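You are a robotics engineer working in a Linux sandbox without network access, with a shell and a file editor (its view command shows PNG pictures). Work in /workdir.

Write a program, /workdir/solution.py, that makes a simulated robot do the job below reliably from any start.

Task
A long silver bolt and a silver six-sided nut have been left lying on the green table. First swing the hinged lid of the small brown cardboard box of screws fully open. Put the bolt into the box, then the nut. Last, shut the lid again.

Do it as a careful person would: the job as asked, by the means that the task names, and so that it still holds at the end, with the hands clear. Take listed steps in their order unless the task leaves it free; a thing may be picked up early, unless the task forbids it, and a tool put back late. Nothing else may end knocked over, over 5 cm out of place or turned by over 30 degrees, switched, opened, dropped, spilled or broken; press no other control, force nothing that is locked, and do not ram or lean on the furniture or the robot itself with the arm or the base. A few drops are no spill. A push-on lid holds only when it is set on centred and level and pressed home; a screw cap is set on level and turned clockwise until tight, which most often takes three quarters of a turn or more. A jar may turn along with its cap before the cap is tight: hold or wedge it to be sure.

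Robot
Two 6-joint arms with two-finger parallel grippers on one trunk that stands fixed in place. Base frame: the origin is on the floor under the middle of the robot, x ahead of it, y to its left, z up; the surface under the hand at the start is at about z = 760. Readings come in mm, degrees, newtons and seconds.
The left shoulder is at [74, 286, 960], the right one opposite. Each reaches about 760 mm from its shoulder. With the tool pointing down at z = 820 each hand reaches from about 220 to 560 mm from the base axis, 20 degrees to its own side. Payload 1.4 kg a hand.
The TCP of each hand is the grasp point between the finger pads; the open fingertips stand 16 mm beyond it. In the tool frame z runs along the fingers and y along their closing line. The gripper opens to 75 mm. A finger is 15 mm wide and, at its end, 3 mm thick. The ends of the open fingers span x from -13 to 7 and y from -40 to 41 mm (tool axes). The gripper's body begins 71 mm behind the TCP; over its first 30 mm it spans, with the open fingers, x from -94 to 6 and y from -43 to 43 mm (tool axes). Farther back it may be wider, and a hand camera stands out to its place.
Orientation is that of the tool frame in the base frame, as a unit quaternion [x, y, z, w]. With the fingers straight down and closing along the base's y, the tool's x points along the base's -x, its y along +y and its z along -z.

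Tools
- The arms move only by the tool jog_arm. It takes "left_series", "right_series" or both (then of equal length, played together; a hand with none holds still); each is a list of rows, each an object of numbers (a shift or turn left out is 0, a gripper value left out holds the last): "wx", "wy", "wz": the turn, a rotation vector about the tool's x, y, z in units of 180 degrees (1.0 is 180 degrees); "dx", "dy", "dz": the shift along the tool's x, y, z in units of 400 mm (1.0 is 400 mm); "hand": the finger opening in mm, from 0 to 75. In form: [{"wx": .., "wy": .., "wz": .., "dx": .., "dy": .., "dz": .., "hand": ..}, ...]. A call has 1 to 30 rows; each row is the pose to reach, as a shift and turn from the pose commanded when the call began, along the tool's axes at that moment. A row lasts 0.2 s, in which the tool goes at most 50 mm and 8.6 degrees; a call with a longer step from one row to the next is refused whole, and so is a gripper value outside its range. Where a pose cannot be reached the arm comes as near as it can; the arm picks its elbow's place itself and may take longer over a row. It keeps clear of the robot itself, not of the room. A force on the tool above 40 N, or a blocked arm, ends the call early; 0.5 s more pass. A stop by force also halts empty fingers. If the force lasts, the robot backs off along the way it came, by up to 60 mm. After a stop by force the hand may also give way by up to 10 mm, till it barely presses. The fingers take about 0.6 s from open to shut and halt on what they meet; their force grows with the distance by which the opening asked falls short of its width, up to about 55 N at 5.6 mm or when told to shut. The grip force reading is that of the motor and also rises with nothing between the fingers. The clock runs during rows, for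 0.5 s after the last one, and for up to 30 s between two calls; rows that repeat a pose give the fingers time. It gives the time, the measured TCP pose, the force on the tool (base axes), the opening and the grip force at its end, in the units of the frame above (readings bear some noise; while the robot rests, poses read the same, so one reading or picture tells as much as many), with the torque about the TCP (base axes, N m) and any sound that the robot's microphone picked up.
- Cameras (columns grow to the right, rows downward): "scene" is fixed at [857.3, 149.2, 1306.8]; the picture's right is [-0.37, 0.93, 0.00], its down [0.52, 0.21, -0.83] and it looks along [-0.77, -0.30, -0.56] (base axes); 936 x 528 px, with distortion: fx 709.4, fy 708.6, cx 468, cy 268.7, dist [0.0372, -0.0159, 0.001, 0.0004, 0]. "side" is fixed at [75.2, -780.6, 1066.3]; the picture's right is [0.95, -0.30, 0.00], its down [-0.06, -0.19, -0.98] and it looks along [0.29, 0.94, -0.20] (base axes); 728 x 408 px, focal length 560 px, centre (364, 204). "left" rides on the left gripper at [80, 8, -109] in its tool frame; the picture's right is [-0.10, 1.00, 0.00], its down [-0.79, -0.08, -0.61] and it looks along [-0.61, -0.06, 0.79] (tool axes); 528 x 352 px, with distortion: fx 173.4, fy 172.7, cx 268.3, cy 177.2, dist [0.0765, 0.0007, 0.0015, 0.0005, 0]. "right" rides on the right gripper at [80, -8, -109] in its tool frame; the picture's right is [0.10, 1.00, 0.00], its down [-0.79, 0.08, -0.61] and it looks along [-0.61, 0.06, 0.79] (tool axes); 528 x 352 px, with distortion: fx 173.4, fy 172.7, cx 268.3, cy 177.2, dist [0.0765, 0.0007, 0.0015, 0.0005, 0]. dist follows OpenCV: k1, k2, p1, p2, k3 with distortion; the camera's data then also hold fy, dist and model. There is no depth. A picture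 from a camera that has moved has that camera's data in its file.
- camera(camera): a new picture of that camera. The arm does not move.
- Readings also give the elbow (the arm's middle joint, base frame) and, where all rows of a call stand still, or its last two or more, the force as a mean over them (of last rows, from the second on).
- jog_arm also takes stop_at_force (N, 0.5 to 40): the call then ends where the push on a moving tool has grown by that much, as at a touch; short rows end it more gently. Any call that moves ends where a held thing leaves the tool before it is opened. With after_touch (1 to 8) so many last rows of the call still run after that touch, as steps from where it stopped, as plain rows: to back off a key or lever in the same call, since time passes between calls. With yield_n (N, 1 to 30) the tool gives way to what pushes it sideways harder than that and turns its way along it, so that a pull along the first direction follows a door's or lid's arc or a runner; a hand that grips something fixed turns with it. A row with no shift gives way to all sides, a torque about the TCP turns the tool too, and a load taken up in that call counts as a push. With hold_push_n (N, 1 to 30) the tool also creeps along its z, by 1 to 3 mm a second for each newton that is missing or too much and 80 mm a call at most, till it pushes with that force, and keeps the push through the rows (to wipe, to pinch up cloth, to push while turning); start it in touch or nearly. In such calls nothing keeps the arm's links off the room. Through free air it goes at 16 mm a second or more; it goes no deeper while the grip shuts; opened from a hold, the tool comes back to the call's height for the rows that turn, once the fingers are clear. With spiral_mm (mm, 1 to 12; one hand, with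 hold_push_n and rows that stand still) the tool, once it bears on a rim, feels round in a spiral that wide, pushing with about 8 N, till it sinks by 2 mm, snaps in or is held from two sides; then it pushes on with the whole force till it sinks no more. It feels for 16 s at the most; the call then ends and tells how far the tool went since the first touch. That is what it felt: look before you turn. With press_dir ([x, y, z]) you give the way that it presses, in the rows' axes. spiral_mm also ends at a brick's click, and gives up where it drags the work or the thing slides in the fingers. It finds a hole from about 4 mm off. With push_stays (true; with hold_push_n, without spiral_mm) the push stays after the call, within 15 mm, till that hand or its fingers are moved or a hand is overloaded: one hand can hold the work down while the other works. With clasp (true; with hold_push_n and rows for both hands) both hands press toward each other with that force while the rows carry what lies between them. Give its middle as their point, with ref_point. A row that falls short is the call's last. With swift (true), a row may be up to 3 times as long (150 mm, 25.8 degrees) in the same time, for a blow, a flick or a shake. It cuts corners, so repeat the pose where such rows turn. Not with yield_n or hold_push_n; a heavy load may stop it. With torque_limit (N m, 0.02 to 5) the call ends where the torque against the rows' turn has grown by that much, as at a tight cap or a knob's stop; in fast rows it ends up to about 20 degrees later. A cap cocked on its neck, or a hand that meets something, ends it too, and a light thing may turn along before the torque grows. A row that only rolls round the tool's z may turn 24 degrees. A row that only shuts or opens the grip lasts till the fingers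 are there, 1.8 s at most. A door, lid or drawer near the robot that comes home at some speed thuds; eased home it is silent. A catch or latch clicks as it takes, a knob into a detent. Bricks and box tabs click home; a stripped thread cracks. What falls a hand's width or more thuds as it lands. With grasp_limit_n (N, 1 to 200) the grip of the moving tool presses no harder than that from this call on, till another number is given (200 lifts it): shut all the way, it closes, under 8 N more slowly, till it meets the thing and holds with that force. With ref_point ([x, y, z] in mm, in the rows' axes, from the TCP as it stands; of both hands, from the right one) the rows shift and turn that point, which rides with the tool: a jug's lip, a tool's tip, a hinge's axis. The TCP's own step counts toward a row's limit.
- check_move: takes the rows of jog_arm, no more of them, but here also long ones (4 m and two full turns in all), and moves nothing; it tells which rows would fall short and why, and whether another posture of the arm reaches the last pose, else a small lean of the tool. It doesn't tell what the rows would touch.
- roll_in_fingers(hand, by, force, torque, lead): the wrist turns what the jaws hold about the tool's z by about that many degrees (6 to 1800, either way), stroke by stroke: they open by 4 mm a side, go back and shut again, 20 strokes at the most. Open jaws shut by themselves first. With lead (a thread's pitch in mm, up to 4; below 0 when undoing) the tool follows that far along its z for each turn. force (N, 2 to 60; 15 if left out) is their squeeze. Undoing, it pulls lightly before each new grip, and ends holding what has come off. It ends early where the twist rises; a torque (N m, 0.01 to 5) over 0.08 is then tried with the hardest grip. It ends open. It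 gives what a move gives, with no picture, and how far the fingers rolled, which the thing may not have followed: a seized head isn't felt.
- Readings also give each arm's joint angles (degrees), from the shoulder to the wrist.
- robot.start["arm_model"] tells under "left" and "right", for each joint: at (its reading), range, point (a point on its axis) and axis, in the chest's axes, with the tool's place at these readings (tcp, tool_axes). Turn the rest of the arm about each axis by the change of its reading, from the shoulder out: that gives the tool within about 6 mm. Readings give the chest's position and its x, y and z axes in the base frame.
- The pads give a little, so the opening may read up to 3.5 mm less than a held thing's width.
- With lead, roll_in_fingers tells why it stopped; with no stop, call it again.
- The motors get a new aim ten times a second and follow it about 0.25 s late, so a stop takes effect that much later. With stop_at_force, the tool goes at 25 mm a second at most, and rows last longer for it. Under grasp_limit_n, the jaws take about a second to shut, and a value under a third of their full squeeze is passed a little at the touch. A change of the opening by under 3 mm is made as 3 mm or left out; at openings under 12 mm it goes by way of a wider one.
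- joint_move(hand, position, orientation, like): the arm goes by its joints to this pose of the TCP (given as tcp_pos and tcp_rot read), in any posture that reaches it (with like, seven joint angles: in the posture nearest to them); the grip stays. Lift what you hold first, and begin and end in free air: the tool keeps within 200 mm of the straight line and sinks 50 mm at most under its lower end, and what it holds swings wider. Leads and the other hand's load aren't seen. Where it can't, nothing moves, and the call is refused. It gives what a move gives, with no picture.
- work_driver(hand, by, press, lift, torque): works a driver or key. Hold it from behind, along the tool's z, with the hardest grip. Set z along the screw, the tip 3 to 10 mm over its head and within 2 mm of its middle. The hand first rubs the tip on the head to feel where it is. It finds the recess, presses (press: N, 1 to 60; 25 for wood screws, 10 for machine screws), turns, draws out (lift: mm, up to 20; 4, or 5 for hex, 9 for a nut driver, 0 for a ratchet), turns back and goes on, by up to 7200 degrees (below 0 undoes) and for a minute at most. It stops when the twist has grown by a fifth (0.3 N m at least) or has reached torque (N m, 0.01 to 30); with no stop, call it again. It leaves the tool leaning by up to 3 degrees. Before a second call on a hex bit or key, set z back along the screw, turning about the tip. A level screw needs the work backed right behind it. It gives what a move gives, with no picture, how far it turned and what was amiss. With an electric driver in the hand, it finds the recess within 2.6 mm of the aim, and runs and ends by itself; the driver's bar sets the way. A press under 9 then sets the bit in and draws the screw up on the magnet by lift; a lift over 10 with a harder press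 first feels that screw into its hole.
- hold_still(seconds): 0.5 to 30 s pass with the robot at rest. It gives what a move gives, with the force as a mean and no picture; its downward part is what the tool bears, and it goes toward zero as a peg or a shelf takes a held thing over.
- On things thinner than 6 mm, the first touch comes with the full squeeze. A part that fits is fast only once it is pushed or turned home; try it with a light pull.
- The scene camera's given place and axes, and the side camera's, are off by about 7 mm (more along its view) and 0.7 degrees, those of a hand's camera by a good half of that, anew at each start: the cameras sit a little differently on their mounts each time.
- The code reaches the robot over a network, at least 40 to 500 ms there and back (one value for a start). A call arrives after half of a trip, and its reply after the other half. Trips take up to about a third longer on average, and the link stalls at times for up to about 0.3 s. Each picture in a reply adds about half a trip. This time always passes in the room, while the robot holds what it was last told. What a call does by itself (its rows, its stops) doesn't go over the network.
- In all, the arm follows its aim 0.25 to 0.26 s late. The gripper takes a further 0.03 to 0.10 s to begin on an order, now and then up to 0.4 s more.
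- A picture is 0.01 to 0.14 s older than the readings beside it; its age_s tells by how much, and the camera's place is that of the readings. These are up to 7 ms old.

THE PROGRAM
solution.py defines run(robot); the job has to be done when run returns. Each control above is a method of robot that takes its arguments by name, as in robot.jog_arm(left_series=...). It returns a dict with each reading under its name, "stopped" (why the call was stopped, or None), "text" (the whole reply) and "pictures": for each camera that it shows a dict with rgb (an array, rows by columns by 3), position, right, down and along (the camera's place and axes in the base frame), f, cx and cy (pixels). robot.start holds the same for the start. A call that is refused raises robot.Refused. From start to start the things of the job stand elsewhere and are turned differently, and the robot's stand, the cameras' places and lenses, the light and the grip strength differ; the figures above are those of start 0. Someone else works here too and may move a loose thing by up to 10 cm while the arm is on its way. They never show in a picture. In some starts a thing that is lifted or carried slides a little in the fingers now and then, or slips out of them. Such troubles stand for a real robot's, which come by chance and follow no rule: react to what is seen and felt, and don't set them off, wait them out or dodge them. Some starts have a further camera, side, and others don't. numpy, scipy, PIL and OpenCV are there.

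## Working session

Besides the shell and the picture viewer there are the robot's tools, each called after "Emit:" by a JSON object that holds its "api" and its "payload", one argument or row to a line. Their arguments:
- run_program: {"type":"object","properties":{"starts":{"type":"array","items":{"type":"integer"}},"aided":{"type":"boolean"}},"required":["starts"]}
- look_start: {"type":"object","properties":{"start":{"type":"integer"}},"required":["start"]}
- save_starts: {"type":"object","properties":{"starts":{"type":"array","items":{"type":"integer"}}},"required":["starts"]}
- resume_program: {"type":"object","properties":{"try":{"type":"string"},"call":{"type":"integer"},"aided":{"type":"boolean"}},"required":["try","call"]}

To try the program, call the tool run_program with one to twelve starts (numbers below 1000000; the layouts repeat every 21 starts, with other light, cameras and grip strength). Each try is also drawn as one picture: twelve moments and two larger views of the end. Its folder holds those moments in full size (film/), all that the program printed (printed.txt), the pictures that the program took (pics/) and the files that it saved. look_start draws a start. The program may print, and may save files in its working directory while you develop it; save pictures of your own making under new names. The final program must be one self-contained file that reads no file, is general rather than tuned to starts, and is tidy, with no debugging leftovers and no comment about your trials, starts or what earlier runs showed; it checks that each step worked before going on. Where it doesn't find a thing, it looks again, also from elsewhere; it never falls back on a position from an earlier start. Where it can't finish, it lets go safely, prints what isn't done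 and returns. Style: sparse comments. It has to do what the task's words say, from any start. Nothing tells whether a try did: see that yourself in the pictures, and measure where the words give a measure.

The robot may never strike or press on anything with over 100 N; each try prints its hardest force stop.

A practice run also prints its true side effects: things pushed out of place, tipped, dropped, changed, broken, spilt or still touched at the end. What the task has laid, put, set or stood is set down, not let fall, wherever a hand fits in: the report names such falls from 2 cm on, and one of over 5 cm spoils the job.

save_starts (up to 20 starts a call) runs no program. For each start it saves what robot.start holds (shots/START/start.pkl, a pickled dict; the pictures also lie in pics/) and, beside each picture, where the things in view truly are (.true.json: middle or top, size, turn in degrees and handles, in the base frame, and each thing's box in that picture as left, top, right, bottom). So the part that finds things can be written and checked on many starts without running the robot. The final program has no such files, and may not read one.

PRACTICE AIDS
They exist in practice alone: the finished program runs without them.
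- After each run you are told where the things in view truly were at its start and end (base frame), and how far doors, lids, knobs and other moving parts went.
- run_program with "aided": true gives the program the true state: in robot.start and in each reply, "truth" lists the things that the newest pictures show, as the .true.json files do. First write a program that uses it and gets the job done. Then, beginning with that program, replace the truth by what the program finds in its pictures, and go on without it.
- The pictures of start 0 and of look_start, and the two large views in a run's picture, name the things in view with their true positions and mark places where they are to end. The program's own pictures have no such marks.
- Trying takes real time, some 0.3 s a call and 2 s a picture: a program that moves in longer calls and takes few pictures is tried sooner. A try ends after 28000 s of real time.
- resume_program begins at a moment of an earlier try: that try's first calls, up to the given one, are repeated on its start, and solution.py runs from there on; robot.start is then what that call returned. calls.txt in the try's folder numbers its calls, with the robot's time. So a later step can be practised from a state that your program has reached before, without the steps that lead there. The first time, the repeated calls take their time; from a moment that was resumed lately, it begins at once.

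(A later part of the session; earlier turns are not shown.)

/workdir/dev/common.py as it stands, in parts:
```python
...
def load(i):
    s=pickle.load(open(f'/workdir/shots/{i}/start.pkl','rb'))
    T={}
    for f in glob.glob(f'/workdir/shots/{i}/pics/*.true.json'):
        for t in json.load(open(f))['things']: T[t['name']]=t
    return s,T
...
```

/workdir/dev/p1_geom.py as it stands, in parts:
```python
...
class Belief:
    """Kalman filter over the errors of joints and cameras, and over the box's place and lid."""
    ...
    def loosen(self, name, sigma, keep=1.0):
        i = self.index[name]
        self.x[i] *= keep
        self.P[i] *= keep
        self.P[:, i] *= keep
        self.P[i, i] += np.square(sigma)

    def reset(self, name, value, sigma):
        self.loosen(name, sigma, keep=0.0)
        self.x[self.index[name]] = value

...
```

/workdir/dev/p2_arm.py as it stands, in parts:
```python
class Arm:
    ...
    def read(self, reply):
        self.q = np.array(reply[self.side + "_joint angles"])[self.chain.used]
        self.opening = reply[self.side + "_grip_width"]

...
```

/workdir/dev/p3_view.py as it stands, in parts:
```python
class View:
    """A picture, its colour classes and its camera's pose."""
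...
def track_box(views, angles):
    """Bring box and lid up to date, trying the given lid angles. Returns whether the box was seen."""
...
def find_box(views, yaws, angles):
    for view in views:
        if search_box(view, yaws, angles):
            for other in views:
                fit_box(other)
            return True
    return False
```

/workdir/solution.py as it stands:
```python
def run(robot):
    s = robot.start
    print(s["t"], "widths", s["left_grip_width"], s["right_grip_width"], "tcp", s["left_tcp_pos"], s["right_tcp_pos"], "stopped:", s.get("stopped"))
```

Emit:
{"api": "resume_program", "payload": {
  "try": "035_start643",
  "call": 70
}}

```text
start 643: the program ran to its end; ended at 115 s after 0 calls; force stops 0; side effects: none; picture: runs/040_start643/film.png
truly, at the start (base frame, mm): screw box lid middle [429.0, 50.0, 811.0], turned to -0.0 degrees (shut 0.0, open 115.0); spare bolt middle [401.0, 211.0, 769.0], turned 156.0 degrees; spare nut middle [491.0, -133.0, 764.0], turned 2.0 degrees; box of screws middle [430.0, 50.0, 785.0], turned -90.0 degrees; gauge zero key middle [569.0, -150.0, 921.0], slid to -0.0 (shut 0.0, open 2.0); orange gauge lifter middle [588.0, -125.0, 828.0], slid to -0.0 (shut 0.0, open 20.0); small steel-top scale tare button middle [564.0, -30.0, 779.0], slid to -0.0 (shut 0.0, open 2.0); thickness gauge middle [625.0, -150.0, 855.0], turned -90.0 degrees
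truly, at the end (base frame, mm): screw box lid middle [483.0, 50.0, 843.0], turned to 116.0 degrees (shut 0.0, open 115.0); spare bolt middle [427.0, 66.0, 770.0], turned 88.0 degrees; spare nut middle [487.0, -131.0, 764.0], turned 1.0 degrees; orange gauge lifter middle [588.0, -125.0, 828.0], slid to -0.0 (shut 0.0, open 20.0); small steel-top scale tare button middle [564.0, -30.0, 779.0], slid to -0.0 (shut 0.0, open 2.0); thickness gauge middle [625.0, -150.0, 855.0], turned -90.0 degrees; gauge zero key middle [569.0, -150.0, 921.0], slid to -0.0 (shut 0.0, open 2.0); box of screws middle [430.0, 50.0, 785.0], turned -90.0 degrees; M5 socket screw middle [406.0, 49.0, 765.0], turned 173.0 degrees; M5 socket screw middle [439.0, 83.0, 765.0], turned -13.0 degrees; small steel-top scale middle [650.0, 25.0, 769.0], turned -90.0 degrees; M5 socket screw middle [406.0, 85.0, 765.0], turned -17.0 degrees; M5 socket screw middle [418.0, 85.0, 765.0], turned 179.0 degrees; tester power switch middle [687.0, -278.0, 801.0], turned to 22.0 degrees (shut -22.0, open 22.0); blue tester clamp middle [664.0, -361.0, 816.0], turned to 61.9 degrees (shut 0.0, open 62.0); lot card middle [585.0, 510.0, 760.0], turned -97.0 degrees
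truly, parts that move: screw box lid turns from 0 (shut) to 115 (open) degrees: -0 at the start, -0 to 116 on the way, 116 at the end; gauge zero key slides from 0 (shut) to 2 (open) mm: -0 at the start, -0 to -0 on the way, -0 at the end; orange gauge lifter slides from 0 (shut) to 20 (open) mm: -0 at the start, -0 to -0 on the way, -0 at the end; small steel-top scale tare button slides from 0 (shut) to 2 (open) mm: -0 at the start, -0 to -0 on the way, -0 at the end; blue tester clamp turns from 0 (shut) to 62 (open) degrees: 61.9 at the start, 61.9 to 61.9 on the way, 61.9 at the end; tester power switch turns from -22 (shut) to 22 (open) degrees: 22 at the start, 22 to 22 on the way, 22 at the end; top pedestal drawer slides from 0 (shut) to 455 (open) mm: 0 at the start, 0 to 0 on the way, 0 at the end
115.1 widths 74.5 0.0 tcp [312.8, 313.5, 964.7] [487.8, -128.4, 805.2] stopped: stopped in row 5 (right hand): the held thing left the tool; the commanded pose is now the measured one
```

```bash
cd /workdir; cp dev/bak/final_v3.py solution.py; cmp solution.py runs/035_start650/solution.py && echo restored; ls runs/034_start641/pics | grep png | sed -n 9,32p | tr '\n' ' '
```

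```text
restored
010_right.png 011_scene.png 015_right.png 020_right.png 022_right.png 028_right.png 038_scene.png 039_side.png 040_right.png 041_left.png 044_right.png 045_scene.png 049_right.png 053_right.png 055_right.png 065_scene.png 066_side.png 067_right.png 068_left.png 071_right.png 072_scene.png 076_right.png 082_right.png 084_right.png 
```

```bash
cd /workdir; cat > /tmp/bx.py <<'EOF'
import sys,glob,json,os,numpy as np,cv2
sys.dont_write_bytecode=True
ns={}; exec(open('/workdir/solution.py').read(),ns); globals().update(ns)
B=Belief(); B.add('box',[30,30,10]); B.add('lid',[2]); known=False; first=None
for j in sorted(glob.glob(sys.argv[1]+'/pics/*_scene.json')):
    m=json.load(open(j)); m['rgb']=cv2.imread(j[:-5]+'.png')[:,:,::-1]; v=View('scene',m,B)
    if not known:
        known=find_box([v],range(-30,31,15),[0]); first=B.get('box').copy(); B.reset('scene camera',B.get('scene camera'),[1e-3]*6); continue
    B.loosen('box',[4,4,1]); ok=track_box([v],LID_ANGLES)
    if ok: print(os.path.basename(j)[:3],np.round(B.get('box')-first,1),'lid %.0f'%B.lid())
EOF
python /tmp/bx.py runs/034_start634; python -m pyflakes solution.py 2>&1 | head -3; grep -n "open(\|pickle\|truth\|import " solution.py; awk 'length>120' solution.py | wc -l; cmp solution.py runs/034_start630/solution.py && cmp solution.py runs/035_start650/solution.py && echo "same as tested"
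```

```text
004 [0. 0. 0.] lid 0
011 [-0.  0.  0.] lid 0
017 [0. 0. 0.] lid 0
022 [ 3.5  0.3 -0.8] lid 52
026 [ 3.6  0.3 -0.8] lid 101
030 [ 3.7  0.4 -0.7] lid 116
034 [ 3.7  0.4 -0.7] lid 116
041 [ 3.7  0.4 -0.7] lid 116
044 [ 3.7  0.4 -0.7] lid 116
058 [ 3.8  0.4 -0.7] lid 116
073 [ 3.7  0.4 -0.7] lid 116
080 [ 3.7  0.4 -0.7] lid 116
102 [ 3.7  0.4 -0.7] lid 116
116 [ 3.7  0.4 -0.7] lid 116
123 [ 3.7  0.4 -0.7] lid 116
133 [ 3.7  0.5 -0.9] lid 0
python3.13: No module named pyflakes
6:from collections import namedtuple
7:from itertools import product
9:import cv2
10:import numpy as np
11:from scipy.ndimage import binary_closing, binary_dilation, binary_opening, distance_transform_edt, map_coordinates
12:from scipy.spatial.transform import Rotation
0
same as tested
```

View /workdir/runs/034_start634/film.png

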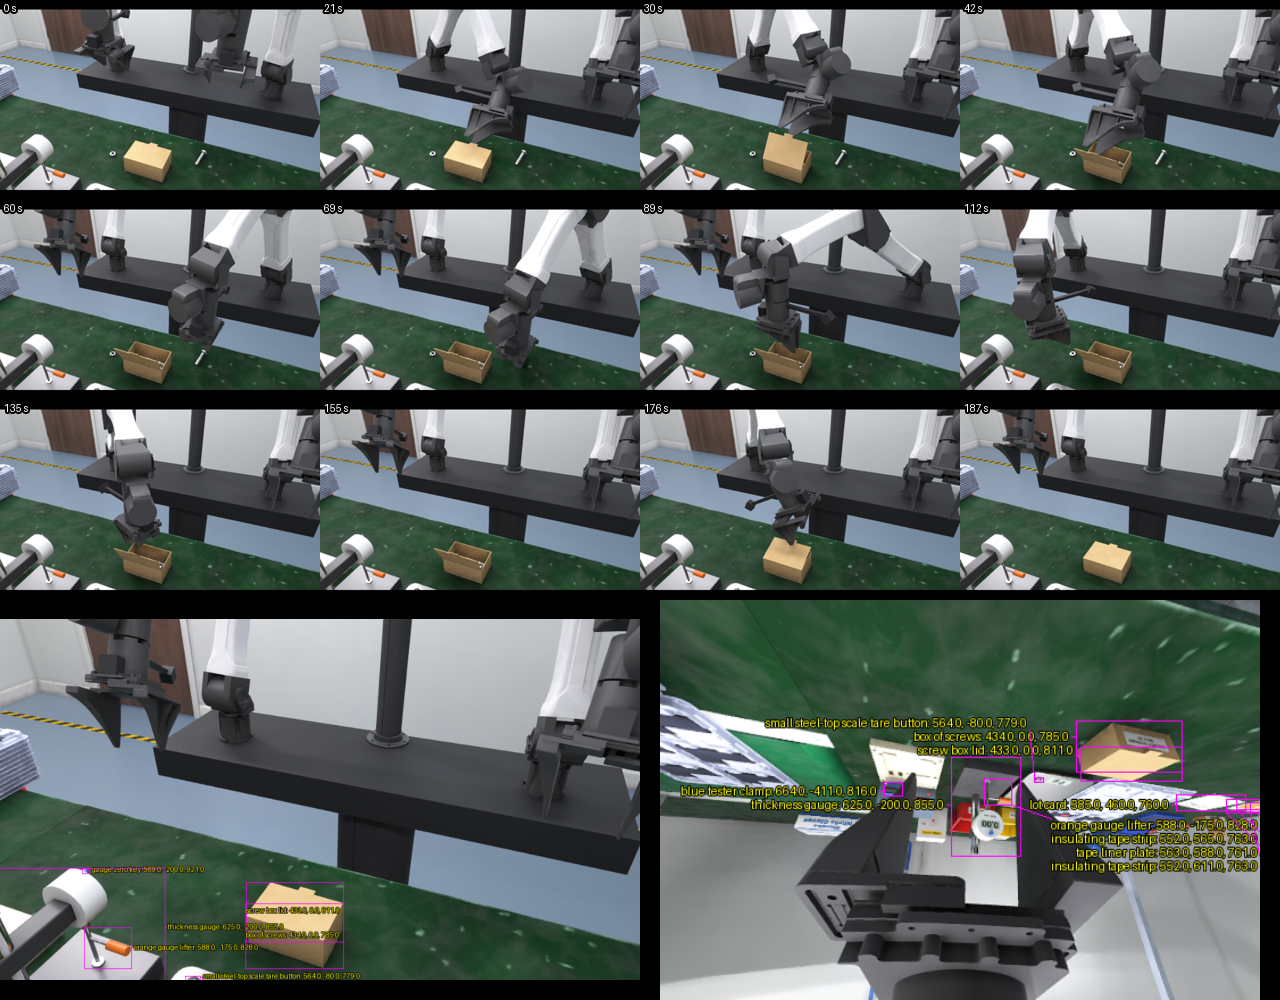

